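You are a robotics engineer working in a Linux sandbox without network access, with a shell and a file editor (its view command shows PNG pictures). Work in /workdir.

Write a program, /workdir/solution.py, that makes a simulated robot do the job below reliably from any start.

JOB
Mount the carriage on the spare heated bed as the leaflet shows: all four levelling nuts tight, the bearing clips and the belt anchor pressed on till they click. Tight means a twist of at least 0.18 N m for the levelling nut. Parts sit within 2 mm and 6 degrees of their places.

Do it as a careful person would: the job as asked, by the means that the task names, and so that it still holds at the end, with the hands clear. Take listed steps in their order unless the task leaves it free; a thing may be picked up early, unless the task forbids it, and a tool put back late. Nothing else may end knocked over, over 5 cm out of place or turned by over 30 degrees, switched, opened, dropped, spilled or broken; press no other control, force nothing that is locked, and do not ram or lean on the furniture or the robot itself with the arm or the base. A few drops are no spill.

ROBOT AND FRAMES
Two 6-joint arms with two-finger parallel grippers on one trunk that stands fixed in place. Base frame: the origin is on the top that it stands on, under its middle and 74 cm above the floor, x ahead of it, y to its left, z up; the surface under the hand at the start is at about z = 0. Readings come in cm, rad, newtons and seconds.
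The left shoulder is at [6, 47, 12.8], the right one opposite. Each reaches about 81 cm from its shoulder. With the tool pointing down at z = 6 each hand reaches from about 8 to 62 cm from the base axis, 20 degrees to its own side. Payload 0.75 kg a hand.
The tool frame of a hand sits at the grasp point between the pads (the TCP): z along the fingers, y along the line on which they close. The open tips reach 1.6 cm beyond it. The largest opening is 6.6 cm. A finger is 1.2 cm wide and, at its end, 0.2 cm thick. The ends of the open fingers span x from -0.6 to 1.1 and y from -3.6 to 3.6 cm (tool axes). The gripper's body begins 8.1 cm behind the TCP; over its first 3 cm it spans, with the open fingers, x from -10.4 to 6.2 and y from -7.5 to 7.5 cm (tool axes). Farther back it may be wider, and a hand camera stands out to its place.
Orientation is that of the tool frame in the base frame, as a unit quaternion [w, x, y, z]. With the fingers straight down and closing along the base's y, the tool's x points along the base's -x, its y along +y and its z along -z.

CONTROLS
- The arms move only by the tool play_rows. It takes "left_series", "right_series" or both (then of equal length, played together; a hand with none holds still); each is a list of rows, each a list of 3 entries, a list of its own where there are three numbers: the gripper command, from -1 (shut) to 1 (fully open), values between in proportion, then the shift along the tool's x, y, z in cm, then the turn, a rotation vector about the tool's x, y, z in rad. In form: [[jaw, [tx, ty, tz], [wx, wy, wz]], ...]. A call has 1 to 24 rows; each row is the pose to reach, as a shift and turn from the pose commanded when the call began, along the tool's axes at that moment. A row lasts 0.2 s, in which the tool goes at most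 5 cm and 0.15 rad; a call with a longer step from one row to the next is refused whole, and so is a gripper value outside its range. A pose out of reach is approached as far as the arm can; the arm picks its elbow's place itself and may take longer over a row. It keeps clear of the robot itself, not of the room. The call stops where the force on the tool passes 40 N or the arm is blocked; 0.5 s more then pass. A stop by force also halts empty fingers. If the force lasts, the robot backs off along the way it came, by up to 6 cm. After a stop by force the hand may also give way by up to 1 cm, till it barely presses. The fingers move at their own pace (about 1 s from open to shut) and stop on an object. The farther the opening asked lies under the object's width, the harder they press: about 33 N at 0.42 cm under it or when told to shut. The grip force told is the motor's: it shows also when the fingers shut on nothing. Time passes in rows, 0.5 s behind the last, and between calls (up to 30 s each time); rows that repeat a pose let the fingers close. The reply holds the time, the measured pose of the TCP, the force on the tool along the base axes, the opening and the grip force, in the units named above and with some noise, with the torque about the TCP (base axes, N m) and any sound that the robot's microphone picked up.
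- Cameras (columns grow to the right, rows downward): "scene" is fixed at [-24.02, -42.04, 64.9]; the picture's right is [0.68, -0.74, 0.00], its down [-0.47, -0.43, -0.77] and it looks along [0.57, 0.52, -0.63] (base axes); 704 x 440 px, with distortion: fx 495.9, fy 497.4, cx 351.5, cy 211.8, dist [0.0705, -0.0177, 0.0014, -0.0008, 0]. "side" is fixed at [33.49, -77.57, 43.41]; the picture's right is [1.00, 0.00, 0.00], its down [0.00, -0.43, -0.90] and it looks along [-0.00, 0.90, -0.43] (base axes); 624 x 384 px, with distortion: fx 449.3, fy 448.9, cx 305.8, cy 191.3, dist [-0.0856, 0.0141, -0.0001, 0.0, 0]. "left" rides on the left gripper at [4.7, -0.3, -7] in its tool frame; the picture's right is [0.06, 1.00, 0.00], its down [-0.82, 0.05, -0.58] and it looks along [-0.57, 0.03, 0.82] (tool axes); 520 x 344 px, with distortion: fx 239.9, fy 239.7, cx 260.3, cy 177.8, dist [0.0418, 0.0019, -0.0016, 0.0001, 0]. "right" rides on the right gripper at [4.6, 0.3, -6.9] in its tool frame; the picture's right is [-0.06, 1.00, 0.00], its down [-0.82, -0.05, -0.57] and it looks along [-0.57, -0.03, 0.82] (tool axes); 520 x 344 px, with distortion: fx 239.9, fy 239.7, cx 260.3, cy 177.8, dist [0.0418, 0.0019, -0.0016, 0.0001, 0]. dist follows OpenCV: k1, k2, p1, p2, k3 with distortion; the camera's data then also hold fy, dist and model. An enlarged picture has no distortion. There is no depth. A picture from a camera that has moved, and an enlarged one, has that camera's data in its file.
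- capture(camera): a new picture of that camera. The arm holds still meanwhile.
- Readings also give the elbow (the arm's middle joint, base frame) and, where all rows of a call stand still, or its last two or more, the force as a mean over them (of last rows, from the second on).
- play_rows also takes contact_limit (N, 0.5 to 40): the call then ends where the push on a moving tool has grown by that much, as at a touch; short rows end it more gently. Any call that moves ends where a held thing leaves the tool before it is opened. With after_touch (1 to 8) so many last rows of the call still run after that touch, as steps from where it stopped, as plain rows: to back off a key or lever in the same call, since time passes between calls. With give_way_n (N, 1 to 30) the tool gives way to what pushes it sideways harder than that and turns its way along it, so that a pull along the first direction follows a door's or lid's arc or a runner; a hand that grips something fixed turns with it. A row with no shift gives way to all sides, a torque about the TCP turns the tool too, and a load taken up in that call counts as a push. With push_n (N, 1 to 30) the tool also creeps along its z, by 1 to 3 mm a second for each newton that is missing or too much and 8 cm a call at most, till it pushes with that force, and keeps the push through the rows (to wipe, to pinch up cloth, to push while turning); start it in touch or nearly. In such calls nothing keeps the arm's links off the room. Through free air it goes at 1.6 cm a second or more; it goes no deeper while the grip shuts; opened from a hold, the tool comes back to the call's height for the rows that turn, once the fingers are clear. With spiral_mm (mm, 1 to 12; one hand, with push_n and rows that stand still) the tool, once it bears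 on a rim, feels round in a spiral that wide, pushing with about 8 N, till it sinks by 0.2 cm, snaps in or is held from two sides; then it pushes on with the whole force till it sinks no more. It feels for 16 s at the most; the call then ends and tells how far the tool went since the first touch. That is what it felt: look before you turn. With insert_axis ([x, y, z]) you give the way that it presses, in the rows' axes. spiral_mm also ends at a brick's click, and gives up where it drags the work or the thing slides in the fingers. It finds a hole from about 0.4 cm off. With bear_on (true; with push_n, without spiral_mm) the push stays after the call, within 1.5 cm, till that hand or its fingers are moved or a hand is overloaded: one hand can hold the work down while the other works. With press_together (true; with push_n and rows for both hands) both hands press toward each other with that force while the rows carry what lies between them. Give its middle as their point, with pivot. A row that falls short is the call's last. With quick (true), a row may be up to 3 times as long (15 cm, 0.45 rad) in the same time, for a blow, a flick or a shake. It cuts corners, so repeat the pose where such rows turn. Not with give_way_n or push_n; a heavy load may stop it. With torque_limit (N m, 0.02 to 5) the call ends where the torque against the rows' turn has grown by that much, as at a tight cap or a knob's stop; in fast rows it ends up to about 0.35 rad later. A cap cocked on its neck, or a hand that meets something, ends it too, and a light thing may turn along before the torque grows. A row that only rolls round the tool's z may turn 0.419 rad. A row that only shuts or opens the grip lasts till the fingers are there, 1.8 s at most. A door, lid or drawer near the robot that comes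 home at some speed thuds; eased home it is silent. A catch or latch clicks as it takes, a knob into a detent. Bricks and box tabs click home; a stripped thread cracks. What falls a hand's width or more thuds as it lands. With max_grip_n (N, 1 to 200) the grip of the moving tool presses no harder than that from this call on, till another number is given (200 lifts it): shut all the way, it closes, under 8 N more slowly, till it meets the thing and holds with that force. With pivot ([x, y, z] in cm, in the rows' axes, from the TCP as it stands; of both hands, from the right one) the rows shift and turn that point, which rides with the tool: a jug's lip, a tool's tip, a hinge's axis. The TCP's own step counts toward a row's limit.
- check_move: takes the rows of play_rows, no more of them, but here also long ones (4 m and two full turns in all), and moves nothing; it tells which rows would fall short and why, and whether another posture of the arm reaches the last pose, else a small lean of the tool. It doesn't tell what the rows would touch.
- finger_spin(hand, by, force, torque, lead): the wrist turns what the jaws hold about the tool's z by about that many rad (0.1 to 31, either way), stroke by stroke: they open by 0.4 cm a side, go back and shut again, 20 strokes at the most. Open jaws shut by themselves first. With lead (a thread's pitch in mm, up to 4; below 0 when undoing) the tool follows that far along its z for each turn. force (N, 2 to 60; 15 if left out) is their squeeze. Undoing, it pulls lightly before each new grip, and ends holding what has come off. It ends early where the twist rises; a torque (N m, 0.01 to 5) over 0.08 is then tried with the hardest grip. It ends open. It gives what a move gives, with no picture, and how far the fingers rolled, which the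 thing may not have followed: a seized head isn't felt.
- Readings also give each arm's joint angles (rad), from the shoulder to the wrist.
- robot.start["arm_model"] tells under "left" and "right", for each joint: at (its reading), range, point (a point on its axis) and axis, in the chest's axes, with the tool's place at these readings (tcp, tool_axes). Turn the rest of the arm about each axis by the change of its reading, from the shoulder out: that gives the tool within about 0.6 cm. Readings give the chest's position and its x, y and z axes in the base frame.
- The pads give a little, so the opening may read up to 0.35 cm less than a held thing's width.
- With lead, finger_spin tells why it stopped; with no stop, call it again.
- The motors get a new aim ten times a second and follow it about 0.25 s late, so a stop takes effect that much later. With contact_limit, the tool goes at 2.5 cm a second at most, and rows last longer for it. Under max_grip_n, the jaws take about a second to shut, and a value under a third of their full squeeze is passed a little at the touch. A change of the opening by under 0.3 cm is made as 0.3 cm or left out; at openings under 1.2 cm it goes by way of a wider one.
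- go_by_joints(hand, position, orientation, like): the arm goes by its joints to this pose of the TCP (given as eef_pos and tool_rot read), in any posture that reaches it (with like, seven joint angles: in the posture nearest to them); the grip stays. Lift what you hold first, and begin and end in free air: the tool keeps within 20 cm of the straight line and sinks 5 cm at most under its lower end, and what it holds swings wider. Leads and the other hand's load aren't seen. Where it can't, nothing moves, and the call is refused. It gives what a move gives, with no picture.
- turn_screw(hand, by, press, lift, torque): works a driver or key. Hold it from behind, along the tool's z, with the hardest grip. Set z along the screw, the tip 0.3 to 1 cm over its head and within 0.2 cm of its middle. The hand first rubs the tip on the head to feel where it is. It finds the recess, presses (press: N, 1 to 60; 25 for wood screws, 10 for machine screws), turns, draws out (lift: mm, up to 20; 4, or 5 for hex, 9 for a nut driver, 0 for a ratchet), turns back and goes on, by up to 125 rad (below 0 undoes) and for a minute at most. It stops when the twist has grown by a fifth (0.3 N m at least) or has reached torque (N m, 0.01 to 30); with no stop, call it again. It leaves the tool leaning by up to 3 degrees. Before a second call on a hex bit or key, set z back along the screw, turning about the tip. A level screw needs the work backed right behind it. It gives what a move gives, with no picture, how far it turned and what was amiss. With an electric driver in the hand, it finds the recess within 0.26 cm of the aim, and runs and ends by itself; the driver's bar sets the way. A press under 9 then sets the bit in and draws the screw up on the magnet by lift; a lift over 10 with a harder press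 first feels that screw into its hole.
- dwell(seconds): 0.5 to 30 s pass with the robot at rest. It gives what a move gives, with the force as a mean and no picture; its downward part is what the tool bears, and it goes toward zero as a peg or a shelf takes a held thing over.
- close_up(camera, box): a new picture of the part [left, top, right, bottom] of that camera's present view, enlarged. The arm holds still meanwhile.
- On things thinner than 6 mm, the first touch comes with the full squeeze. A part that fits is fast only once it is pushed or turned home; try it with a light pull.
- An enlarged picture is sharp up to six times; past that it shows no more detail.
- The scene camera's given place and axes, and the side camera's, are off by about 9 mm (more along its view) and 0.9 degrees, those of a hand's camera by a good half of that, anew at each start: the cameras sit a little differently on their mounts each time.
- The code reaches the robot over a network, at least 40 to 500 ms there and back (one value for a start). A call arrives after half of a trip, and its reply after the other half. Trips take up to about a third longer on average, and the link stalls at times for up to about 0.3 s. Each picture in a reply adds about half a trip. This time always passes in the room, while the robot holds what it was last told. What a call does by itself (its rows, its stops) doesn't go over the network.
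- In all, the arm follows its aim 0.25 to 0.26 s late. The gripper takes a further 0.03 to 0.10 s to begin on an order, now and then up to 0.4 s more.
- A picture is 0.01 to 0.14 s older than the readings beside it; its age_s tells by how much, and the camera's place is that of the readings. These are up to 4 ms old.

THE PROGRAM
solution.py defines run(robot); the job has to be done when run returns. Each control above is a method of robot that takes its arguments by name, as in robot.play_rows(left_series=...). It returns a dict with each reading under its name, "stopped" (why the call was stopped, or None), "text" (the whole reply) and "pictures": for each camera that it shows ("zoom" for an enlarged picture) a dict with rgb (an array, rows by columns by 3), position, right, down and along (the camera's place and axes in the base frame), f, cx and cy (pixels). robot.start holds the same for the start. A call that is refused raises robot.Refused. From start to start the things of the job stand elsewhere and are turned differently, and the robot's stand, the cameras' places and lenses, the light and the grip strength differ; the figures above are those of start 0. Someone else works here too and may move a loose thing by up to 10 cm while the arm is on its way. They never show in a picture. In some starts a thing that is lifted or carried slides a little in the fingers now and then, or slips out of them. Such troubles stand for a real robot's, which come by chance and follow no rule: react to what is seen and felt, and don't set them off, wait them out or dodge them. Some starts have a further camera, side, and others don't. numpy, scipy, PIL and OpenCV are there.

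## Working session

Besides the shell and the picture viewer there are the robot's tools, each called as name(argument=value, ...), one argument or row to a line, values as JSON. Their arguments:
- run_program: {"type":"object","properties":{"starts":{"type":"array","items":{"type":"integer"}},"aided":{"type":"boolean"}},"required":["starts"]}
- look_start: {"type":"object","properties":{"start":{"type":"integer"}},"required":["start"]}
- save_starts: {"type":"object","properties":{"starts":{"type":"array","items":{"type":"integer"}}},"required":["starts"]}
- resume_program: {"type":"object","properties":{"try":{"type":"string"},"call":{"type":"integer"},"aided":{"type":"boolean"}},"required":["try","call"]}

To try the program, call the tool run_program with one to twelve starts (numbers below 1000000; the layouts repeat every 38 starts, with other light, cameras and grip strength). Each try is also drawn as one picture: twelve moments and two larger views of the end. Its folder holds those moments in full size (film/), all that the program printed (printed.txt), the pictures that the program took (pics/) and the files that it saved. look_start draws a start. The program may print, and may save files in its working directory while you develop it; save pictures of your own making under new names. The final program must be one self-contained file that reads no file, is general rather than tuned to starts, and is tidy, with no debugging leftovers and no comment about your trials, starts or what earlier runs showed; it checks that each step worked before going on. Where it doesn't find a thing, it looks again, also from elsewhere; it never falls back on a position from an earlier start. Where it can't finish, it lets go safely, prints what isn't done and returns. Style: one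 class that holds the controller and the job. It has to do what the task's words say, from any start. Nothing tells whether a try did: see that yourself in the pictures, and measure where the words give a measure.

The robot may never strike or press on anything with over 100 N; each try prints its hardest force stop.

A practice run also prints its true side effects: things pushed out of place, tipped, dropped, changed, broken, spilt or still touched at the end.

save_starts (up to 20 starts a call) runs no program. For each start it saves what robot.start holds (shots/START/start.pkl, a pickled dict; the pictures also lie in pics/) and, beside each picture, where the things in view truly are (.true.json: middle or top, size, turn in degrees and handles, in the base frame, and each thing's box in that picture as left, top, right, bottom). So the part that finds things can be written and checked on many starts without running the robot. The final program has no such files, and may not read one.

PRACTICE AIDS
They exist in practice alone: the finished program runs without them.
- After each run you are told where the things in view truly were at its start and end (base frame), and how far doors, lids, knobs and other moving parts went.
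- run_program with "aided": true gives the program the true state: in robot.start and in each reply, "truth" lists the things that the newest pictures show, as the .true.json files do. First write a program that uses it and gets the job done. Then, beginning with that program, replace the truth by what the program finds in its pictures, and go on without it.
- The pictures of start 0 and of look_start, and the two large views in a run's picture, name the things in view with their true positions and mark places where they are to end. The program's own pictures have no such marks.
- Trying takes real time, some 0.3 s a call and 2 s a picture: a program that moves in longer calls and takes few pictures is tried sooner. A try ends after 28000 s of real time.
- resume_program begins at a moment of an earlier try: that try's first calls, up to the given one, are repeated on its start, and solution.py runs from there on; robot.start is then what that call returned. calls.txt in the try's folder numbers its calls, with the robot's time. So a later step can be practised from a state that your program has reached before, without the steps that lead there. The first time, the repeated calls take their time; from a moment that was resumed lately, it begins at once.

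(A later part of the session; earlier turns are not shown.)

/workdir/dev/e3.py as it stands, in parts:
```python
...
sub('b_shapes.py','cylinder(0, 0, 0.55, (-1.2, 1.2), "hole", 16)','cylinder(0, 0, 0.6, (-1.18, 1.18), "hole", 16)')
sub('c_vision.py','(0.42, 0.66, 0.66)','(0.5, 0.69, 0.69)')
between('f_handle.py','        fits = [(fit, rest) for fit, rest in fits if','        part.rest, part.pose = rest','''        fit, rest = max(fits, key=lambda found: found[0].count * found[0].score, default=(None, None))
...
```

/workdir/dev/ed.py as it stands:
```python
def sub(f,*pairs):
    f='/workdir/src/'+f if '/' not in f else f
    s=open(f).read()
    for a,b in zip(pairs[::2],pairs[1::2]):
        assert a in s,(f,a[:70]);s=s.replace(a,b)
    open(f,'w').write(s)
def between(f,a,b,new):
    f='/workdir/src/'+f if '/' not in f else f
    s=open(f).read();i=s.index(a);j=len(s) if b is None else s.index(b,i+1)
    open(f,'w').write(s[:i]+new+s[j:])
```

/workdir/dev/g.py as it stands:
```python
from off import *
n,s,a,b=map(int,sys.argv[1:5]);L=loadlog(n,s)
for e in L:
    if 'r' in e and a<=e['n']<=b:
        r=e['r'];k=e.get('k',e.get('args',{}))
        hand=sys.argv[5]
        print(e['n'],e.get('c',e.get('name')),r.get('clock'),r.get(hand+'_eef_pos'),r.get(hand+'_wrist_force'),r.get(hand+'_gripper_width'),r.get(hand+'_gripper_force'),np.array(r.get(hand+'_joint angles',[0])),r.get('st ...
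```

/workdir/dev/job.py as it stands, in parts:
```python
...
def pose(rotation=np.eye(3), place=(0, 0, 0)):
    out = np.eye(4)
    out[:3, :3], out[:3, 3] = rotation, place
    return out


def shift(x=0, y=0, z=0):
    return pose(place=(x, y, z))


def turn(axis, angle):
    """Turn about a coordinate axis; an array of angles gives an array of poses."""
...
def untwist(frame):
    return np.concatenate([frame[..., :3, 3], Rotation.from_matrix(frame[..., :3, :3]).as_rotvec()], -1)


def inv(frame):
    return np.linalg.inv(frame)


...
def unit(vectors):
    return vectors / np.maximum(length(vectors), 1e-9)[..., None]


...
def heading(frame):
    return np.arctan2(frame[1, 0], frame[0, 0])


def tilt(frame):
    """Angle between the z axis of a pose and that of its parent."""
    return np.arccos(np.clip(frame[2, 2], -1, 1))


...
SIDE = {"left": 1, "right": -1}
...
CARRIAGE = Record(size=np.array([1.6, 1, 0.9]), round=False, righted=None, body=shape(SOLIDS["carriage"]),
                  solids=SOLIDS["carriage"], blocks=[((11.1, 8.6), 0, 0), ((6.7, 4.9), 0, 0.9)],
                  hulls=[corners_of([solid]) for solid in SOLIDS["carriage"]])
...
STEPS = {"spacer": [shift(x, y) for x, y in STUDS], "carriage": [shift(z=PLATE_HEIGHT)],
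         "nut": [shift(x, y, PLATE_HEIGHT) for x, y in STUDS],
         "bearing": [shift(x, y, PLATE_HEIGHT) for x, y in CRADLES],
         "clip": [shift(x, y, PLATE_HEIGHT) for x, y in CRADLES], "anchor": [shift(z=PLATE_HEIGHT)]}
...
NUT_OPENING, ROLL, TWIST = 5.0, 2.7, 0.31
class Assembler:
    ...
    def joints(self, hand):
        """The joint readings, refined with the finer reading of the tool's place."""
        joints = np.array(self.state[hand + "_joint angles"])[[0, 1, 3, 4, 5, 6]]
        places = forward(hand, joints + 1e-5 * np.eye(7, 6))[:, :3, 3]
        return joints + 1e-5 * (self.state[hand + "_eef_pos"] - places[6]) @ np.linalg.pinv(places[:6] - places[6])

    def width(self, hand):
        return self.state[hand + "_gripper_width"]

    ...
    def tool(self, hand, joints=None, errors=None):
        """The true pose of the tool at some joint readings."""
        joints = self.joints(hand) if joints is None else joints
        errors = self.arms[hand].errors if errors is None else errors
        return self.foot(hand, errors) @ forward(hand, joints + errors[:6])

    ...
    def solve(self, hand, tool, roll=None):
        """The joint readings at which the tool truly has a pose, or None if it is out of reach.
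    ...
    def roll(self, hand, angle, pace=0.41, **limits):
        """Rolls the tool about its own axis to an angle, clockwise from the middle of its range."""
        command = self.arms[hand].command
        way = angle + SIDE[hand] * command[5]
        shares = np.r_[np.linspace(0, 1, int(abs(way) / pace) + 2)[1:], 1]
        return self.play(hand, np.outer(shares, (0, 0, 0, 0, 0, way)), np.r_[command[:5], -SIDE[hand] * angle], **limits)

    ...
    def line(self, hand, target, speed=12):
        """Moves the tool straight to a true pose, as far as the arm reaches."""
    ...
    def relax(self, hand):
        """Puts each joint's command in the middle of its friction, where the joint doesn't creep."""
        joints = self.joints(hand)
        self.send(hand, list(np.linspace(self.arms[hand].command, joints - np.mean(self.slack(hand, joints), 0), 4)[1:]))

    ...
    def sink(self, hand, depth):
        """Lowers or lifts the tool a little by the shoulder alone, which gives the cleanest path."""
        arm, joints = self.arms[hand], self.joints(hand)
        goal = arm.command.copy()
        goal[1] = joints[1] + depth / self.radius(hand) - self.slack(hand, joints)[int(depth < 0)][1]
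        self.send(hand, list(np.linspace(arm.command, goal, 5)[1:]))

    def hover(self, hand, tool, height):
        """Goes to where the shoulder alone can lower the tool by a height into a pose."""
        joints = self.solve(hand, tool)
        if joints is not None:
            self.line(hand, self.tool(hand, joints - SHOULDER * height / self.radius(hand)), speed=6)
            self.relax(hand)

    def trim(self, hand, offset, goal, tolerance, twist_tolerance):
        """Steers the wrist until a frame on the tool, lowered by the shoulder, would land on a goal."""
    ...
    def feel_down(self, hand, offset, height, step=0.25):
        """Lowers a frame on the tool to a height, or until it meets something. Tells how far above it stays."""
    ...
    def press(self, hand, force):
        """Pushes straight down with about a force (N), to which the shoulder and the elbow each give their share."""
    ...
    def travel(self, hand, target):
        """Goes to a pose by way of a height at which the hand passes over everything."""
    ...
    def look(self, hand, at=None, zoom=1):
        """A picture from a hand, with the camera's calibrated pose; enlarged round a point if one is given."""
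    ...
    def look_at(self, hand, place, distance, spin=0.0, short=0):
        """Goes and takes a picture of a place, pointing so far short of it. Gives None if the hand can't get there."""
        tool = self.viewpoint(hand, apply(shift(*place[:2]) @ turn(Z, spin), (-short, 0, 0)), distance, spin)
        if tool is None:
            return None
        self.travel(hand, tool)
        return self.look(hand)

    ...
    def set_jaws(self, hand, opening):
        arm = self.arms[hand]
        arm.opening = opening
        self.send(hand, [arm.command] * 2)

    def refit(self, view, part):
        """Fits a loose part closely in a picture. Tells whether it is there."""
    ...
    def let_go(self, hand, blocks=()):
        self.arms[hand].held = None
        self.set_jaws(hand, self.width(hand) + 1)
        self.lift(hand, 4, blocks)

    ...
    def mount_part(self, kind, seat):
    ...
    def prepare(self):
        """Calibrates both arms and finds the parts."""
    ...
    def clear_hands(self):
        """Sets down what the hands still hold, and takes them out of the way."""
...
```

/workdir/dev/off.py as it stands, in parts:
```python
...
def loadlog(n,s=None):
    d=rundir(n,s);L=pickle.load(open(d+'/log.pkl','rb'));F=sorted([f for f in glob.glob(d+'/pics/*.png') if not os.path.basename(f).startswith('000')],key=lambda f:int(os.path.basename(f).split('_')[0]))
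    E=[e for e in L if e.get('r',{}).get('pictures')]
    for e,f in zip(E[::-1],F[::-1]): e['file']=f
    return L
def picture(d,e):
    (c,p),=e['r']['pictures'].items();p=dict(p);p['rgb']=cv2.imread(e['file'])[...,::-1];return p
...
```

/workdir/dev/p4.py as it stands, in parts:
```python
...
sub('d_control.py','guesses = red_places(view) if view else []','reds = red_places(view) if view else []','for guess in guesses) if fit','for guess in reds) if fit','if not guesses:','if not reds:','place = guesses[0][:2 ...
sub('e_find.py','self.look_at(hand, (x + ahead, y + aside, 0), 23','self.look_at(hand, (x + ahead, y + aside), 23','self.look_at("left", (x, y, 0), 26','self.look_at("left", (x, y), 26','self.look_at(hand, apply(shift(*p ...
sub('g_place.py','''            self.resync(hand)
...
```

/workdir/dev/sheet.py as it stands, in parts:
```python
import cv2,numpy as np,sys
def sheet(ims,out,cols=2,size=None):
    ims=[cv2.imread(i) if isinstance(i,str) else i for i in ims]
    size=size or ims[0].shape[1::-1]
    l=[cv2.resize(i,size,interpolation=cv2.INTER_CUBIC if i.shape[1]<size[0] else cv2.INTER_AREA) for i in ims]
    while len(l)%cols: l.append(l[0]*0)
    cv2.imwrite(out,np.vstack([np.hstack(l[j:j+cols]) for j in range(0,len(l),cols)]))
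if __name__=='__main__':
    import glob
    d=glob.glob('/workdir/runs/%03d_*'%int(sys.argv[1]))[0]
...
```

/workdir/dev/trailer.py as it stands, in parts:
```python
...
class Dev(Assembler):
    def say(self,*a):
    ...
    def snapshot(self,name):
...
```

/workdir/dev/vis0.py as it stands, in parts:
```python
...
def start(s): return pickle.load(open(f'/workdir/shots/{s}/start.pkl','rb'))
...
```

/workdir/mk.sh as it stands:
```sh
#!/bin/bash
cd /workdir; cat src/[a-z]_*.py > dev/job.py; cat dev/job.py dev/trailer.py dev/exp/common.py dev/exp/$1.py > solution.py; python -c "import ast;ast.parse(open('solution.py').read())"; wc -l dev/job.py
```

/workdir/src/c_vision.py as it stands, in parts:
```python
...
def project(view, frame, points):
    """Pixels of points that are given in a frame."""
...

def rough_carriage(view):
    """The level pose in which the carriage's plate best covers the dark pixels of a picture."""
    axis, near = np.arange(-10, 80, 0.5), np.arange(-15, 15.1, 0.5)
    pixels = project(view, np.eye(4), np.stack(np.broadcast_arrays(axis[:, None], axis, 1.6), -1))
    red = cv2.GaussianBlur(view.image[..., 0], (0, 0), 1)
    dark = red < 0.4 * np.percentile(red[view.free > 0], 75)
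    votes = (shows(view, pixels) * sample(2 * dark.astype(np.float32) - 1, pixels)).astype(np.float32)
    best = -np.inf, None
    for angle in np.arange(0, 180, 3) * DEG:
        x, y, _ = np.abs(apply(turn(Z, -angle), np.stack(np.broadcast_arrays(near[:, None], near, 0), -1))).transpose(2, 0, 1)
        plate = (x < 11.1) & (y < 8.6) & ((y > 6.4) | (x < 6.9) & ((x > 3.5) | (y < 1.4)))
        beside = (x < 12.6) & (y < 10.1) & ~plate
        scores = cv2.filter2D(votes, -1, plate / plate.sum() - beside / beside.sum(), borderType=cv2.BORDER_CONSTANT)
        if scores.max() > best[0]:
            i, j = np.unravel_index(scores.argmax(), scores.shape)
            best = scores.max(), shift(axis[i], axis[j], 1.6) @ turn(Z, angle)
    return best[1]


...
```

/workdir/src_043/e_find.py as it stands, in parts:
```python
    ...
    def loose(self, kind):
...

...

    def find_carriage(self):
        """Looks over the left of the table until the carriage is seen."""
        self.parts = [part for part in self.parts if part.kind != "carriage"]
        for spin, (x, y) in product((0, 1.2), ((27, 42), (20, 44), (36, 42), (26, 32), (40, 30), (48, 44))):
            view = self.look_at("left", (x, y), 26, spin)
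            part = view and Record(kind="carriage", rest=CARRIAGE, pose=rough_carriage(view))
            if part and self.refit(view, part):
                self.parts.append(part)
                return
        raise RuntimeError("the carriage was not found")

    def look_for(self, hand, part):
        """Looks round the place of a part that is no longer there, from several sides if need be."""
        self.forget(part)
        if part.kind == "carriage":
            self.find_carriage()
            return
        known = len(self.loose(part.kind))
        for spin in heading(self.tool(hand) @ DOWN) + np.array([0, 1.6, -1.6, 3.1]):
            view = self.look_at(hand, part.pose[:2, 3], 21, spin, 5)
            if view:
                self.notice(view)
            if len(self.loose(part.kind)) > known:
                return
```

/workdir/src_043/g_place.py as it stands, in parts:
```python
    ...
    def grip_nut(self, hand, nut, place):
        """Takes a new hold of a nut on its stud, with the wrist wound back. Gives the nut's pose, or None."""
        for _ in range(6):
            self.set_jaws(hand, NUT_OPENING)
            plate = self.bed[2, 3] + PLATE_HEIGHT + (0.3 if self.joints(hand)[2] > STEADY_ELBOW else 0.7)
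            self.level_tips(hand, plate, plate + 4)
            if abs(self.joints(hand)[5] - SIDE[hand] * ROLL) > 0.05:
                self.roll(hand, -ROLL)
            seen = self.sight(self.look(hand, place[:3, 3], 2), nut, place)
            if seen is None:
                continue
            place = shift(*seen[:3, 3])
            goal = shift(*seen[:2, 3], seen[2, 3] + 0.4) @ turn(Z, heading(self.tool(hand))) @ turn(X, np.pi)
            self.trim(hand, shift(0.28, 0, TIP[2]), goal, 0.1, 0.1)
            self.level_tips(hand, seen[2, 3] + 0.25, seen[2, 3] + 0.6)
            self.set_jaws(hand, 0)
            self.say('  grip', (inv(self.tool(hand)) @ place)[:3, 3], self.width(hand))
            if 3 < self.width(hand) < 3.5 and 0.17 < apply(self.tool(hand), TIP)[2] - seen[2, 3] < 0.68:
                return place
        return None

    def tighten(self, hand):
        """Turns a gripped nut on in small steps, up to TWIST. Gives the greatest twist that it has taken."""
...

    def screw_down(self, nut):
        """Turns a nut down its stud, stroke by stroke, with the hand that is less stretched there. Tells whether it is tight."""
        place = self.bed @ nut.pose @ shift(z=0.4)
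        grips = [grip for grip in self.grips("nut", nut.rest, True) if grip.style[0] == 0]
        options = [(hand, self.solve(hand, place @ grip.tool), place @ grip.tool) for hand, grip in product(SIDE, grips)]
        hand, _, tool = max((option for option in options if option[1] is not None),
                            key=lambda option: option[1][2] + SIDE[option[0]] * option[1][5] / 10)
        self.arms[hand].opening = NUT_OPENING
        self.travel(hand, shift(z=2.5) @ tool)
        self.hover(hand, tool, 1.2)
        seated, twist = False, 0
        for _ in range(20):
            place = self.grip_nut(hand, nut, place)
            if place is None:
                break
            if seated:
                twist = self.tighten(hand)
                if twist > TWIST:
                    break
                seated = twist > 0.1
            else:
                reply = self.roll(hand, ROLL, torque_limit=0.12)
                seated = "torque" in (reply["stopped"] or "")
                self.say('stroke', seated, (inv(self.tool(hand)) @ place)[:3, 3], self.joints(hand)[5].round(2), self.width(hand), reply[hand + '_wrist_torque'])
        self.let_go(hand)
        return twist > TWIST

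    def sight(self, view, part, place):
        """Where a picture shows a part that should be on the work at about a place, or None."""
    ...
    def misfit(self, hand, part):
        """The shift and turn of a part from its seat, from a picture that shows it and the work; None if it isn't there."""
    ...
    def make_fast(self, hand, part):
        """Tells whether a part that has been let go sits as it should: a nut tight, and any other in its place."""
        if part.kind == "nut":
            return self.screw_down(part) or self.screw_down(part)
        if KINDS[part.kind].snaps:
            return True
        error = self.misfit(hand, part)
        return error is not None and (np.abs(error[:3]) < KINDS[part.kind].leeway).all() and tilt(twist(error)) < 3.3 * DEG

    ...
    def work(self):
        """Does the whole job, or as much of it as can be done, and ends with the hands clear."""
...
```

```bash
cd /workdir/dev; python - <<'E'
from ed import *
between('g_place.py','''        seated, twist = False, 0
''','''    def sight(''','''        seated, twist, lowest = False, 0, None
        for _ in range(24):
            place = self.grip_nut(hand, nut, place)
            if place is None:
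                break
            if lowest is not None and place[2, 3] > lowest[2, 3] + 0.3:
                place = self.reseat_bed(hand, place, lowest)
                continue
            lowest = place
            # A light push keeps the turning hand from lifting the bed out of its nest.
            self.press(hand, 2.5)
            if seated:
                twist = self.tighten(hand)
                seated = twist > 0.1
            else:
                reply = self.roll(hand, ROLL, torque_limit=0.12)
                seated = "torque" in (reply["stopped"] or "")
                self.say('stroke', seated, (inv(self.tool(hand)) @ place)[:3, 3], self.joints(hand)[5].round(2), self.width(hand), reply[hand + '_wrist_torque'])
            self.relax(hand)
            if twist > TWIST:
                break
        self.let_go(hand)
        return twist > TWIST

    def reseat_bed(self, hand, place, home):
        """Guides a bed that rides on the rim of its nest back in, by a gripped nut. Gives the nut's new pose."""
        offset = inv(self.tool(hand)) @ place
        self.say('RIDING', place[:3, 3] - home[:3, 3])
        self.sink(hand, -0.15)
        self.trim(hand, offset, shift(*home[:2, 3], (self.tool(hand) @ offset)[2, 3]), 0.05, 0.1)
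        self.feel_down(hand, offset, home[2, 3] - 0.1)
        self.relax(hand)
        return shift(*(self.tool(hand) @ offset)[:3, 3])

''')
E
cat > exp/e7.py <<'E'
def experiment(j):
    orig=j.grip_nut;count={'n':0,'nut':None}
    def grip_nut(hand,nut,place):
        p=orig(hand,nut,place)
        if count['nut'] is not nut: count.update(n=0,nut=nut)
        count['n']+=1
        if count['n']==4 and p is not None:
            k=sum(m.kind=='nut' for m in j.mounted)
            out=unit((p[:3,3]-j.bed[:3,3])*(1,1,0));way=turn(Z,(0.9,-0.9,1.57,0)[k])[:3,:3]@out
            j.say('INDUCE',k)
            t=j.tool(hand);j.line(hand,shift(z=0.9)@t,speed=3);j.line(hand,shift(*0.7*way+(0,0,0.9))@t,speed=3)
            j.say('lifted',j.tool(hand)[:3,3]-t[:3,3])
            j.feel_down(hand,np.eye(4),t[2,3]);j.relax(hand)
            j.say('rests',j.tool(hand)[:3,3]-t[:3,3])
            p=orig(hand,nut,p)
        return p
    j.grip_nut=grip_nut
    j.work()
E
cd ..; ./mk.sh e7
```

```text
1821 dev/job.py
```

```bash
cd /workdir/dev; python - <<'E'
from ed import *
sub('g_place.py','''            seen = self.sight(self.look(hand, place[:3, 3], 2), nut, place)
            if seen is None:
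                continue
''','''            view = self.look(hand, place[:3, 3], 2)
            seen = self.sight(view, nut, place)
            if seen is None:
                nearby = Record(kind="nut", rest=nut.rest, pose=place)
                place = nearby.pose if self.refit(view, nearby) else place
                continue
''','''        if part.kind == "nut":
            return self.screw_down(part) or self.screw_down(part)
''','''        if part.kind == "nut":
            tight = self.screw_down(part) or self.screw_down(part)
            if not tight and self.misfit(hand, part) is not None:
                raise RuntimeError("a nut stays loose on its stud")
            return tight
''')
E
cd ..; sed -n '/def make_fast/,/def fit_part/p' src/g_place.py
```

```text
    def make_fast(self, hand, part):
        """Tells whether a part that has been let go sits as it should: a nut tight, and any other in its place."""
        if part.kind == "nut":
            tight = self.screw_down(part) or self.screw_down(part)
            if not tight and self.misfit(hand, part) is not None:
                raise RuntimeError("a nut stays loose on its stud")
            return tight
        if KINDS[part.kind].snaps:
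            return True
        error = self.misfit(hand, part)
        return error is not None and (np.abs(error[:3]) < KINDS[part.kind].leeway).all() and tilt(twist(error)) < 3.3 * DEG

    def fit_part(self, hand, seat):
```

```bash
cd /workdir/dev; python - <<'E'
from ed import *
between('g_place.py','''    def screw_down(''','''        seated, twist, lowest''','''    def screw_down(self, nut):
        """Screws a nut tight with the hand that is less stretched there. Tells whether it is on its stud."""
        place = self.bed @ nut.pose @ shift(z=0.4)
        grips = [grip for grip in self.grips("nut", nut.rest, True) if grip.style[0] == 0]
        options = [(hand, self.solve(hand, place @ grip.tool), place @ grip.tool) for hand, grip in product(SIDE, grips)]
        hand, _, tool = max((option for option in options if option[1] is not None),
                            key=lambda option: option[1][2] + SIDE[option[0]] * option[1][5] / 10)
        for _ in range(3):
            self.arms[hand].opening = NUT_OPENING
            self.travel(hand, shift(z=2.5) @ tool)
            self.hover(hand, tool, 1.2)
            if self.wind(hand, nut, place):
                return True
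            if self.misfit(hand, nut) is None:
                return False
        raise RuntimeError("a nut stays loose on its stud")

    def wind(self, hand, nut, place):
        """Turns a nut down its stud, stroke by stroke, and lets it go. Tells whether it is tight."""
''')
sub('g_place.py','''            tight = self.screw_down(part) or self.screw_down(part)
            if not tight and self.misfit(hand, part) is not None:
                raise RuntimeError("a nut stays loose on its stud")
            return tight
''','''            return self.screw_down(part)
''')
E
cd ..; ./mk.sh e7; sed -n '/def grip_nut/,/def sight/p' src/g_place.py
```

```text
1833 dev/job.py
    def grip_nut(self, hand, nut, place):
        """Takes a new hold of a nut on its stud, with the wrist wound back. Gives the nut's pose, or None."""
        for _ in range(6):
            self.set_jaws(hand, NUT_OPENING)
            plate = self.bed[2, 3] + PLATE_HEIGHT + (0.3 if self.joints(hand)[2] > STEADY_ELBOW else 0.7)
            self.level_tips(hand, plate, plate + 4)
            if abs(self.joints(hand)[5] - SIDE[hand] * ROLL) > 0.05:
                self.roll(hand, -ROLL)
            view = self.look(hand, place[:3, 3], 2)
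            seen = self.sight(view, nut, place)
            if seen is None:
                nearby = Record(kind="nut", rest=nut.rest, pose=place)
                place = nearby.pose if self.refit(view, nearby) else place
                continue
            place = shift(*seen[:3, 3])
            goal = shift(*seen[:2, 3], seen[2, 3] + 0.4) @ turn(Z, heading(self.tool(hand))) @ turn(X, np.pi)
            self.trim(hand, shift(0.28, 0, TIP[2]), goal, 0.1, 0.1)
            self.level_tips(hand, seen[2, 3] + 0.25, seen[2, 3] + 0.6)
            self.set_jaws(hand, 0)
            self.say('  grip', (inv(self.tool(hand)) @ place)[:3, 3], self.width(hand))
            if 3 < self.width(hand) < 3.5 and 0.17 < apply(self.tool(hand), TIP)[2] - seen[2, 3] < 0.68:
                return place
        return None

    def tighten(self, hand):
        """Turns a gripped nut on in small steps, up to TWIST. Gives the greatest twist that it has taken."""
        twists = []
        for angle in np.arange(0.12, 1.3, 0.12):
            self.roll(hand, angle - ROLL, 0.07)
            torque = self.send(hand, [self.arms[hand].command] * 4)[hand + "_wrist_torque"][2]
            lag = abs(self.joints(hand)[5] - self.arms[hand].command[5])
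            twists.append((torque + WRIST_STIFFNESS * lag) / 2 - WRIST_FRICTION)
            if twists[-1] > TWIST or twists[-1] < max(twists) - 0.2 or self.width(hand) < 3.1:
                break
        self.say('tighten', np.array(twists), torque, lag, self.width(hand))
        return max(twists)

    def screw_down(self, nut):
        """Screws a nut tight with the hand that is less stretched there. Tells whether it is on its stud."""
        place = self.bed @ nut.pose @ shift(z=0.4)
        grips = [grip for grip in self.grips("nut", nut.rest, True) if grip.style[0] == 0]
        options = [(hand, self.solve(hand, place @ grip.tool), place @ grip.tool) for hand, grip in product(SIDE, grips)]
        hand, _, tool = max((option for option in options if option[1] is not None),
                            key=lambda option: option[1][2] + SIDE[option[0]] * option[1][5] / 10)
        for _ in range(3):
            self.arms[hand].opening = NUT_OPENING
            self.travel(hand, shift(z=2.5) @ tool)
            self.hover(hand, tool, 1.2)
            if self.wind(hand, nut, place):
                return True
            if self.misfit(hand, nut) is None:
                return False
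        raise RuntimeError("a nut stays loose on its stud")

    def wind(self, hand, nut, place):
        """Turns a nut down its stud, stroke by stroke, and lets it go. Tells whether it is tight."""
        seated, twist, lowest = False, 0, None
        for _ in range(24):
            place = self.grip_nut(hand, nut, place)
            if place is None:
                break
            if lowest is not None and place[2, 3] > lowest[2, 3] + 0.3:
                place = self.reseat_bed(hand, place, lowest)
                continue
            lowest = place
            # A light push keeps the turning hand from lifting the bed out of its nest.
            self.press(hand, 2.5)
            if seated:
                twist = self.tighten(hand)
                seated = twist > 0.1
            else:
                reply = self.roll(hand, ROLL, torque_limit=0.12)
                seated = "torque" in (reply["stopped"] or "")
                self.say('stroke', seated, (inv(self.tool(hand)) @ place)[:3, 3], self.joints(hand)[5].round(2), self.width(hand), reply[hand + '_wrist_torque'])
            self.relax(hand)
            if twist > TWIST:
                break
        self.let_go(hand)
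        return twist > TWIST

    def reseat_bed(self, hand, place, home):
        """Guides a bed that rides on the rim of its nest back in, by a gripped nut. Gives the nut's new pose."""
        offset = inv(self.tool(hand)) @ place
        self.say('RIDING', place[:3, 3] - home[:3, 3])
        self.sink(hand, -0.15)
        self.trim(hand, offset, shift(*home[:2, 3], (self.tool(hand) @ offset)[2, 3]), 0.05, 0.1)
        self.feel_down(hand, offset, home[2, 3] - 0.1)
        self.relax(hand)
        return shift(*(self.tool(hand) @ offset)[:3, 3])

    def sight(self, view, part, place):
```

run_program(
  starts=[27,127],
)

```text
start 27: the program ran to its end; ended at 2726 s after 1633 calls; force stops 0; side effects: none; picture: runs/044_start27/film.png
truly, at the start (base frame, cm): bed carriage middle [38.9, 36.0, 1.9], turned 86.0 degrees; silicone spacer middle [14.6, -22.4, 0.9], turned 178.0 degrees; linear bearing middle [19.8, 13.0, 0.7], turned 47.0 degrees; silicone spacer middle [57.5, -16.5, 0.9], turned -154.0 degrees; linear bearing middle [23.5, -26.9, 0.7], turned -87.0 degrees; silicone spacer middle [21.1, 3.6, 0.9], turned 142.0 degrees; linear bearing middle [41.2, -20.3, 0.7], turned -106.0 degrees; silicone spacer middle [42.7, -13.5, 0.9], turned 94.0 degrees; linear bearing middle [13.1, 3.4, 0.7], turned 2.0 degrees; levelling nut middle [12.3, 8.3, 0.5], turned -18.0 degrees; levelling nut middle [55.6, -11.5, 0.5], turned 127.0 degrees; levelling nut middle [30.9, -24.1, 0.5], turned 73.0 degrees; levelling nut middle [49.8, -7.1, 0.5], turned 85.0 degrees; bearing clip middle [20.2, -19.2, 1.0], turned -172.0 degrees; bearing clip middle [37.1, -32.4, 1.0], turned -30.0 degrees; bearing clip middle [58.8, -20.9, 1.0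], turned 94.0 degrees
truly, at the end (base frame, cm): bed carriage middle [34.7, 8.1, 3.5], turned 90.0 degrees; silicone spacer middle [27.2, -1.9, 2.0], turned 175.0 degrees; linear bearing middle [38.1, 2.9, 4.0], turned -91.0 degrees; silicone spacer middle [42.2, 18.1, 2.0], turned -142.0 degrees; linear bearing middle [38.1, 13.3, 4.0], turned -90.0 degrees; silicone spacer middle [42.3, -1.9, 2.0], turned 157.0 degrees; linear bearing middle [31.3, 2.9, 4.0], turned -90.0 degrees; silicone spacer middle [27.3, 18.1, 2.0], turned 143.0 degrees; linear bearing middle [31.3, 13.3, 4.0], turned -91.0 degrees; levelling nut middle [27.2, 18.1, 3.8], turned -18.0 degrees; levelling nut middle [42.2, 18.1, 3.8], turned 79.0 degrees; levelling nut middle [42.2, -1.9, 3.8], turned 58.0 degrees; levelling nut middle [27.2, -1.9, 3.8], turned 70.0 degrees; bearing clip middle [31.3, 2.9, 4.3], turned 90.0 degrees; bearing clip middle [31.3, 13.3, 4.3], turned 90.0 degrees; bearing clip middle [38.1, 13.3, 4.3], turned 90.0 degrees
press None stops None

start 127: the program ran to its end; ended at 431 s after 271 calls; force stops 0; side effects: none; picture: runs/044_start127/film.png
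truly, at the start (base frame, cm): bed carriage middle [25.1, 36.4, 1.5], turned 76.0 degrees; silicone spacer middle [51.8, 3.1, 0.9], turned 178.0 degrees; linear bearing middle [21.1, 15.2, 0.7], turned 141.0 degrees; silicone spacer middle [36.8, -33.3, 0.9], turned -143.0 degrees; linear bearing middle [46.7, -2.1, 0.7], turned 106.0 degrees; silicone spacer middle [42.4, -23.1, 0.9], turned -4.0 degrees; linear bearing middle [47.3, 3.0, 0.7], turned 130.0 degrees; silicone spacer middle [25.5, -9.1, 0.9], turned 115.0 degrees; linear bearing middle [56.0, -16.0, 0.7], turned -153.0 degrees; levelling nut middle [55.4, -24.2, 0.5], turned 176.0 degrees; levelling nut middle [48.7, -20.0, 0.5], turned -110.0 degrees; levelling nut middle [51.3, 9.2, 0.5], turned -73.0 degrees; levelling nut middle [47.8, -10.2, 0.5], turned -74.0 degrees; bearing clip middle [19.9, -26.2, 1.0], turned 25.0 degrees; bearing clip middle [30.0, -19.3, 1.0], turned -136.0 degrees; bearing clip middle [53.0, -3.8, 1.0], turned 162.0 degrees
truly, at the end (base frame, cm): bed carriage middle [34.7, 8.2, 3.6], turned 81.0 degrees; silicone spacer middle [42.3, 18.0, 2.0], turned 95.0 degrees; linear bearing middle [21.1, 15.2, 0.7], turned 141.0 degrees; silicone spacer middle [42.2, -2.0, 2.0], turned -68.0 degrees; linear bearing middle [46.7, -2.1, 0.7], turned 106.0 degrees; silicone spacer middle [27.2, -2.0, 2.0], turned 37.0 degrees; linear bearing middle [47.3, 3.0, 0.7], turned 130.0 degrees; silicone spacer middle [27.3, 18.1, 2.0], turned 161.0 degrees; linear bearing middle [56.0, -16.0, 0.7], turned -153.0 degrees; levelling nut middle [55.4, -24.2, 0.5], turned 176.0 degrees; levelling nut middle [48.7, -20.0, 0.5], turned -110.0 degrees; levelling nut middle [51.3, 9.2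, 0.5], turned -73.0 degrees; levelling nut middle [47.8, -10.2, 0.5], turned -74.0 degrees; bearing clip middle [19.9, -26.2, 1.0], turned 25.0 degrees; bearing clip middle [30.0, -19.3, 1.0], turned -136.0 degrees; bearing clip middle [53.0, -3.8, 1.0], turned 162.0 degrees
Not done: the carriage was not found. Still to be mounted: {'carriage': 1, 'nut': 4, 'bearing': 4, 'clip': 4, 'anchor': 1}
press None stops None
```

```bash
cd /workdir; awk -F'[][ ]' '$2>=195' runs/044_start127/dev.txt | cut -c1-170 | head -70; echo; grep -n 'INDUCE\|RIDING\|lifted\|rests\|AMISS\|anchor\|SEARCH\|NOTE' runs/044_start27/dev.txt | cut -c1-170
```

```text
[195 319s]   feel 0.09 0.13 [51.5   3.07] [-0.8, 1.0, 2.3]
[196 320s]   feel -0.06 0.12 [51.51  3.08] [1.3, -0.6, 1.7]
[198 322s] picked spacer [51.58  3.17 -0.02] [0.48 0.09 2.32] 1.5 left (-20, 0) [0. 0. 0.] [-0.12 -0.01 -0.03]
[204 332s] gauge 0.98 0.84/57 [ 0.    0.03 -0.   -0.    0.    0.07] [0.6  0.04 2.4 ] [ 14.1  -16.22]
[207 335s] gauge 1.00 0.98/64 [ 0.    0.06 -0.   -0.01  0.   -0.03] [0.6  0.04 2.42] [ 14.14 -16.51]
[208 335s] gauge 0.95 0.96/165 [-0.04  0.09 -0.   -0.01 -0.   -0.07] [0.62 0.07 2.37] [ 13.63 -17.65]
[208 335s]   trim [-0.04 -0.17 -0.49]
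[209 337s]   trim [-0.04  0.02  0.06]
[210 338s]   trim [-0.01 -0.01  0.05]
[212 340s]   feel 0.34 0.00 [41.92 18.11] [-4.8, 3.7, 0.0]
[213 342s]   feel 0.10 0.01 [41.93 18.12] [-3.8, 3.5, 0.3]
[214 342s]   feel 0.08 0.14 [41.94 18.11] [-2.1, 1.9, 0.6]
[215 343s]   feel 0.06 0.25 [41.94 18.11] [0.4, 0.7, 1.9]
[216 344s]   feel -0.25 0.06 [41.93 18.12] [-5.8, 3.5, -0.8]
[216 344s] stop 2.73 [0. 0.] [-1.03 -0.2  -2.53]
[221 351s] sight spacer 0.97/78 [ 0.02  0.07 -0.02  0.08  0.41  0.04]
[221 351s] misfit spacer 0.95/121 [ 0.05 -0.02  0.03 -0.11  0.28  0.12]
[221 351s] == fitted spacer
[229 364s]   trim [-0.06  0.08  0.14]
[231 366s]   feel 0.37 0.06 [25.08 36.26] [-1.0, 1.6, 1.1]
[232 367s]   feel 0.12 0.00 [24.94 36.3 ] [-1.6, 1.8, 1.4]
[233 368s]   feel 0.01 0.03 [24.91 36.34] [-0.5, 0.2, 0.7]
[236 372s] picked carriage [24.87 36.53  1.21] [ 0.51 -0.07  1.78] 0.95 left (0, 180) [0. 0. 0.] [ 0.02 -0.17  0.06]
[241 384s] NOTE play_rows {'stopped': 'stopped in row 5 (left hand): the held thing left the tool; the commanded pose is now the measured one'}
[242 384s] SLIP the carriage has slipped out of the left hand
[269 425s] Traceback (most recent call last):
InterruptedError: the carriage has slipped out of the left hand
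During handling of the above exception, another exception occurred:
RuntimeError: the carriage was not found

166:[420 710s] INDUCE 0
167:[422 713s] lifted [0.06 0.06 0.58]
171:[427 719s] rests [0.12 0.07 0.41]
270:[629 1058s] INDUCE 1
271:[631 1061s] lifted [0.   0.31 0.74]
275:[636 1068s] rests [0.01 0.36 0.79]
364:[818 1386s] INDUCE 2
365:[820 1389s] lifted [-0.14 -0.12  0.28]
369:[825 1395s] rests [-0.18 -0.17  0.03]
454:[1012 1725s] INDUCE 3
455:[1014 1728s] lifted [-0.11  0.01  0.55]
458:[1018 1734s] rests [-0.02  0.04  0.33]
644:[1357 2261s] NOTE play_rows {'heard': 'snap'}
672:[1428 2383s] NOTE play_rows {'heard': 'snap'}
695:[1470 2451s] NOTE play_rows {'heard': 'snap'}
733:[1550 2579s] NOTE play_rows {'heard': 'snap'}
739:[1571 2618s] picked anchor [ 67.39 -11.28   0.04] [1.34 0.04 2.59] 2.4 right (-45, 270) [0. 0. 0.] [0.05 0.   0.05]
748:[1604 2681s] picked anchor [14.24  0.07 -0.04] [0.2  0.1  2.53] 1.81 left (0, 0) [0. 0. 0.] [-0.1   0.1   0.03]
765:[1626 2713s] NOTE play_rows {'heard': 'snap'}
767:[1630 2719s] == fitted anchor
```

View /workdir/runs/044_start127/film.png

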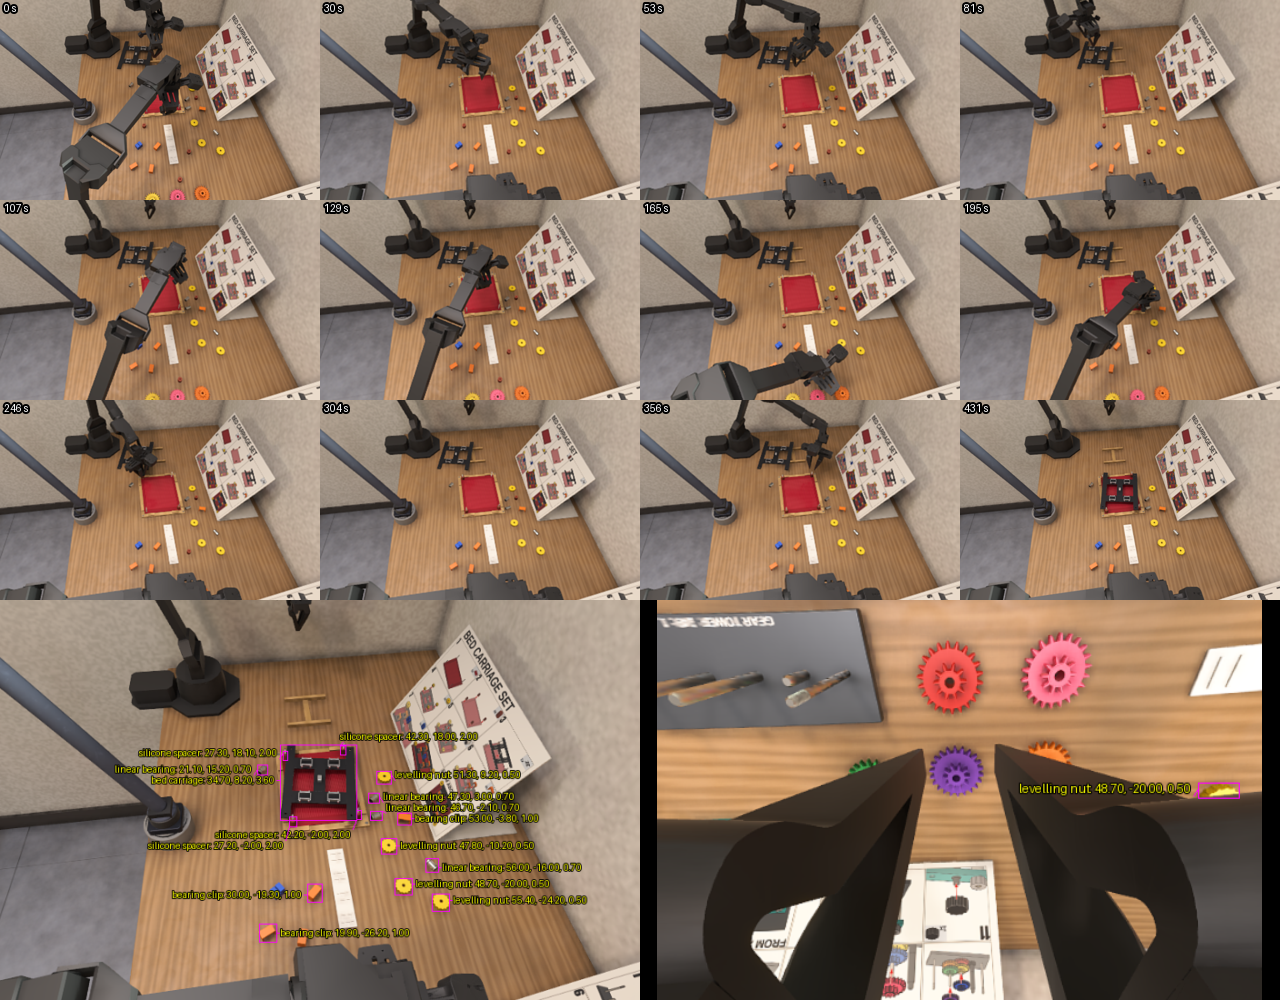

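```bash
cd /workdir; grep -c . /dev/null; grep -H 'SLIP' runs/0[2-4]*/dev.txt | cut -c6-120; ls -d runs/0[34]* | wc -l; cd dev; python g.py 44 127 234 244 left | cut -c1-150; python - <<'E'
from off import *
L=loadlog(44,127)
for e in L:
    if 'r' in e and e['n']==241: print(e['r']['text'][:900]); print(len(e['kw']['left_series']),e['kw']['left_series'][4])
E
```

```text
0
040_start89/dev.txt:[264 495s] SLIP the carriage has slipped out of the left hand
044_start127/dev.txt:[242 384s] SLIP the carriage has slipped out of the left hand
62
234 play_rows 369.2 [24.76, 35.75, 3.02] [0.0, -0.6, 0.7] 2.18 0.1 [ 0.56 -0.26  0.    2.57 -0.03  0.74 -1.23] None None
235 play_rows 370.4 [24.78, 35.74, 3.03] [0.4, 0.0, 0.3] 0.99 7.7 [ 0.56 -0.26  0.    2.57 -0.03  0.74 -1.23] None None
236 play_rows 371.9 [24.78, 35.73, 3.04] [-0.1, -0.1, 0.1] 0.95 32.9 [ 0.56 -0.26  0.    2.57 -0.03  0.74 -1.23] None None
237 play_rows 373.7 [24.7, 35.73, 5.96] [-0.5, -0.5, -5.9] 0.95 32.7 [ 0.56 -0.34  0.    2.52 -0.02  0.88 -1.24] None None
238 play_rows 375.3 [24.72, 35.62, 10.34] [-0.1, -0.8, -5.1] 0.95 33.4 [ 0.52 -0.38  0.    2.38  0.03  1.12 -1.3 ] None None
239 play_rows 377.5 [34.33, 35.74, 10.43] [-5.1, 1.5, -3.1] 0.95 33.0 [ 0.36 -0.09  0.    2.11  0.03  1.12 -1.47] None None
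240 play_rows 381.8 [34.4, 7.58, 10.39] [-4.6, 7.0, -2.9] 0.95 32.8 [ 0.94  0.48  0.    1.31  0.03  1.35 -0.89] None None
241 play_rows 383.6 [34.43, 7.53, 10.41] [0.2, 0.2, 0.3] 0.0 25.8 [ 0.94  0.48  0.    1.3   0.03  1.36 -0.67] stopped in row 5 (left hand): the held t
242 go_by_joints 384.4 [34.36, 7.61, 10.41] [-2.2, 2.9, -1.9] 0.0 25.3 [ 0.94  0.48  0.    1.3   0.03  1.36 -0.67] None None
243 play_rows 385.5 [34.4, 7.56, 10.42] [-0.4, 0.4, -1.9] 0.99 0.1 [ 0.94  0.48  0.    1.3   0.03  1.36 -0.67] None None
244 play_rows 387.3 [34.41, 7.59, 14.23] [-0.6, 0.6, -3.8] 0.99 0.1 [ 0.94  0.46  0.    1.2   0.03  1.48 -0.67] None None
clock: 383.6
left_eef_pos: [34.43, 7.53, 10.41]
left_tool_rot: [0.001, 0.716, 0.698, -0.014]
left_wrist_force: [0.2, 0.2, 0.3]
left_wrist_torque: [-0.02, -0.02, 0.03]
left_gripper_width: 0.0
left_gripper_force: 25.8
left_joint angles: [0.935, 0.482, 0.0, 1.299, 0.026, 1.356, -0.668]
left_elbow: [17.4, 31.59, 36.61]
right_eef_pos: [34.0, -47.53, 20.08]
right_tool_rot: [0.014, 0.015, 0.999, -0.025]
right_wrist_force: [0.7, 0.4, 1.0]
right_wrist_torque: [0.04, 0.13, 0.01]
right_gripper_width: 2.38
right_gripper_force: 0.0
right_joint angles: [0.017, -0.272, 0.0, 1.953, -0.051, 1.436, 0.052]
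right_elbow: [3.71, -47.0, 43.31]
left joints allow a turn about the tool's z of: [2.269, -3.665]
chest position: [0.01, 0.0, 12.8]
chest axes: [[1.0, 0.0, 0.0], [0.0, 1.0, 0.0], [0.0, 0.0, 1.0]]
stopped in row 5 (left hand): the held thing left the tool; the commanded pose is now the measured one
5 [-1.0, [0.23710446957938203, 0.31111479071020653, -0.00870043876166271], [0.00033312665431600686, 0.0004431732629692679, -0.251331844056635]]
```

```bash
cd /workdir; awk -F'[][ ]' '($2>=412 && $2<=450)||($2>=622 && $2<=655)' runs/044_start27/dev.txt | grep -v trim | cut -c1-130
```

```text
[412 697s] stroke False [ 0.1  -0.01  1.94] 2.69 3.19 [-0.14, -0.17, 0.03]
[416 703s] sight nut 0.87/276 [ -0.09   0.1    0.3    0.07   0.29 -89.59]
[420 710s]   grip [ 0.29 -0.01  2.15] 3.27
[420 710s] INDUCE 0
[422 713s] lifted [0.06 0.06 0.58]
[424 716s]   feel 0.58 0.22 [42.47 -2.05] [-2.2, 2.2, -0.4]
[425 717s]   feel 0.56 0.45 [42.47 -2.05] [-5.6, -2.3, 0.8]
[426 718s]   feel 0.53 0.67 [42.47 -2.06] [-2.1, 2.6, 2.5]
[427 719s] rests [0.12 0.07 0.41]
[429 720s] sight nut 0.87/271 [ -0.08  -0.01   0.28   0.3    0.32 -89.59]
[432 726s]   feel 0.05 0.04 [42.75 -1.9 ] [1.1, 2.6, 1.0]
[433 727s]   feel 0.03 0.12 [42.69 -1.96] [-8.2, -9.9, -2.2]
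[439 736s]   grip [0.44 0.02 2.  ] 3.27
[441 742s] stroke False [0.32 0.09 1.8 ] 2.7 3.21 [-0.02, -0.26, 0.03]
[447 752s] sight nut 0.85/263 [ -0.11   0.09   0.23   0.38   0.38 -89.59]
[450 757s]   feel 0.25 0.15 [42.64 -1.96] [-7.0, -8.7, -1.0]
[622 1045s] stroke False [ 0.11 -0.02  1.88] -2.7 3.19 [-0.26, -0.02, 0.08]
[626 1052s] sight nut 0.76/264 [  0.06   0.11   0.29   0.79  -0.17 -89.59]
[629 1058s]   grip [0.3  0.03 1.92] 3.27
[629 1058s] INDUCE 1
[631 1061s] lifted [0.   0.31 0.74]
[633 1064s]   feel 0.81 0.25 [27.52 18.93] [4.2, -9.2, 6.4]
[634 1065s]   feel 0.80 0.49 [27.52 18.93] [3.2, -8.4, 10.6]
[635 1066s]   feel 0.80 0.74 [27.52 18.93] [3.3, -8.7, 13.7]
[636 1068s] rests [0.01 0.36 0.79]
[638 1070s] sight nut 0.76/254 [  0.     0.07   0.33   0.4   -0.44 -89.59]
[641 1075s]   feel 0.28 0.00 [27.69 18.06] [0.8, 0.6, 2.5]
[642 1076s]   feel 0.08 0.00 [27.64 18.09] [0.0, -0.2, 1.3]
[643 1077s]   feel -0.01 0.04 [27.66 18.1 ] [0.1, 0.3, 2.4]
[645 1080s]   grip [0.27 0.07 2.02] 3.21
[647 1088s] stroke False [0.2  0.03 1.9 ] -2.7 3.21 [0.03, -0.01, 0.05]
[651 1095s] sight nut 0.76/269 [  0.06   0.07   0.28   0.39  -0.42 -89.59]
[653 1099s]   grip [0.28 0.02 1.91] 3.27
[655 1106s] stroke False [ 0.16 -0.01  1.79] -2.7 3.21 [0.04, 0.02, 0.02]
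```

```bash
cd /workdir/dev; cat > sl.py <<'E'
import glob,re,numpy as np,sys
def vecs(s): return [np.array(x.split(),float) for x in re.findall(r'\[([-\d. e+]*)\]',s)]
D={}
for f in sorted(glob.glob('/workdir/runs/0[345]*/dev.txt')):
    if int(f.split('/')[3][:3])<int(sys.argv[1]): continue
    pick=None
    for l in open(f):
        m=re.match(r'\[(\d+) \d+s\] +(.*)',l)
        if not m: continue
        n,t=int(m[1]),m[2]
        if t.startswith('picked'): pick=(t.split()[1],vecs(t)[1],n);k=0
        elif t.startswith('gauge') and pick:
            o=vecs(t)[1];k+=1
            if k==(2 if pick[0]=='carriage' else 3):
                d=o-pick[1];D.setdefault(pick[0],[]).append(d[2])
                if abs(d[2])>0.33 or abs(d[0])>0.5: print(f.split('/')[3],pick[2],pick[0],d.round(2),t.split()[1])
for k,v in D.items(): print(k,len(v),np.percentile(v,[1,10,50,90,99]).round(2))
E
python sl.py 30
```

```text
042_start53 1117 bearing [-0.06  0.06  0.34] 0.91
043_start37 223 spacer [-0.2   0.06  0.46] 0.62
clip 171 [-0.18 -0.08 -0.03  0.02  0.27]
anchor 39 [-0.14 -0.07 -0.01  0.1   0.26]
bearing 190 [-0.09 -0.04  0.    0.06  0.17]
nut 195 [-0.11 -0.02  0.04  0.08  0.15]
spacer 199 [-0.1   0.    0.08  0.21  0.28]
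carriage 48 [-0.09 -0.05  0.01  0.06  0.1 ]
```

```bash
cd /workdir/dev; python - <<'E'
from ed import *
between('e_find.py','''    def find_carriage(''','''    def look_for(''','''    def find_carriage(self, *near):
        """Looks near some places, then over the left of the table and the bed, until the carriage is seen."""
        self.parts = [part for part in self.parts if part.kind != "carriage"]
        places = [*near, (27, 42), (20, 44), (36, 42), (26, 32), (40, 30), (48, 44), self.bed[:2, 3]]
        for spin, place in product((0, 1.2), places):
            view = self.look_at("left", place, 26, spin)
            for height in (1.6, 3.8, 0.5) if view else ():
                part = Record(kind="carriage", rest=CARRIAGE, pose=rough_carriage(view, height))
                if self.refit(view, part):
                    self.parts.append(part)
                    return
        raise RuntimeError("the carriage was not found")

''')
sub('e_find.py','''            self.find_carriage()
            return
        known''','''            self.find_carriage(part.pose[:2, 3])
            return
        known''')
sub('c_vision.py','''def rough_carriage(view):
    """The level pose in which the carriage's plate best covers the dark pixels of a picture."""
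    axis, near = np.arange(-10, 80, 0.5), np.arange(-15, 15.1, 0.5)
    pixels = project(view, np.eye(4), np.stack(np.broadcast_arrays(axis[:, None], axis, 1.6), -1))''','''def rough_carriage(view, height):
    """The level pose at a height in which the carriage's plate best covers the dark pixels of a picture."""
    axis, near = np.arange(-20, 80, 0.5), np.arange(-15, 15.1, 0.5)
    pixels = project(view, np.eye(4), np.stack(np.broadcast_arrays(axis[:, None], axis, height), -1))''','shift(axis[i], axis[j], 1.6) @','shift(axis[i], axis[j], height) @')
E
cat > exp/e8.py <<'E'
def experiment(j):
    j.prepare()
    for seat in STEPS['spacer']: j.mount_part('spacer',seat)
    j.snapshot('sp')
    orig=j.carry_level;x,y=j.bed[:2,3]
    drops=[(0,0,0.2),(1,7,0.6),(0,16,0.1),(-1.5,1,1.3)] if j.robot.start['left_eef_pos'][0]!=33.01 else [(0,22,0),(0,12,0.2),(2,-1,0.8),(0.5,0.5,0.05)]
    def carry(hand,start,goal):
        if not drops: return orig(hand,start,goal)
        dx,dy,a=drops.pop(0);held=j.arms[hand].held
        orig(hand,start,shift(x,y,8.6)@turn(Z,heading(goal)+a))
        j.line(hand,shift(dx,dy)@j.tool(hand))
        j.arms[hand].held=None;j.set_jaws(hand,2.5);j.arms[hand].held=held
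        j.say('DROP',dx,dy,a)
        raise InterruptedError('dropped')
    j.carry_level=carry
    of=j.find_carriage
    def fc(*a):
        of(*a);p=j.loose('carriage')[0];j.say('FOUND',untwist(p.pose)*[1,1,1,57,57,57],tilt(p.pose)*57)
    j.find_carriage=fc
    j.mount_part('carriage',STEPS['carriage'][0])
    j.carry_level=orig
    og=j.grip_nut;count={'n':0,'nut':None}
    def grip_nut(hand,nut,place):
        p=og(hand,nut,place)
        if count['nut'] is not nut: count.update(n=0,nut=nut)
        count['n']+=1
        if count['n']==4 and p is not None:
            k=sum(m.kind=='nut' for m in j.mounted)
            out=unit((p[:3,3]-j.bed[:3,3])*(1,1,0));way=turn(Z,(0.9,-0.9,1.57,0)[k])[:3,:3]@out
            j.say('INDUCE',k)
            t=j.tool(hand);j.line(hand,shift(z=1.4)@t,speed=3);j.line(hand,shift(*1.5*way+(0,0,1.4))@t,speed=3)
            j.say('lifted',j.tool(hand)[:3,3]-t[:3,3])
            j.feel_down(hand,np.eye(4),t[2,3]);j.relax(hand)
            j.say('rests',j.tool(hand)[:3,3]-t[:3,3])
            p=og(hand,nut,shift(*j.tool(hand)[:3,3]-t[:3,3])@p)
        return p
    j.grip_nut=grip_nut
    for seat in STEPS['nut']: j.mount_part('nut',seat)
    j.clear_hands()
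E
cd ..; ./mk.sh e8
```

```text
1835 dev/job.py
```

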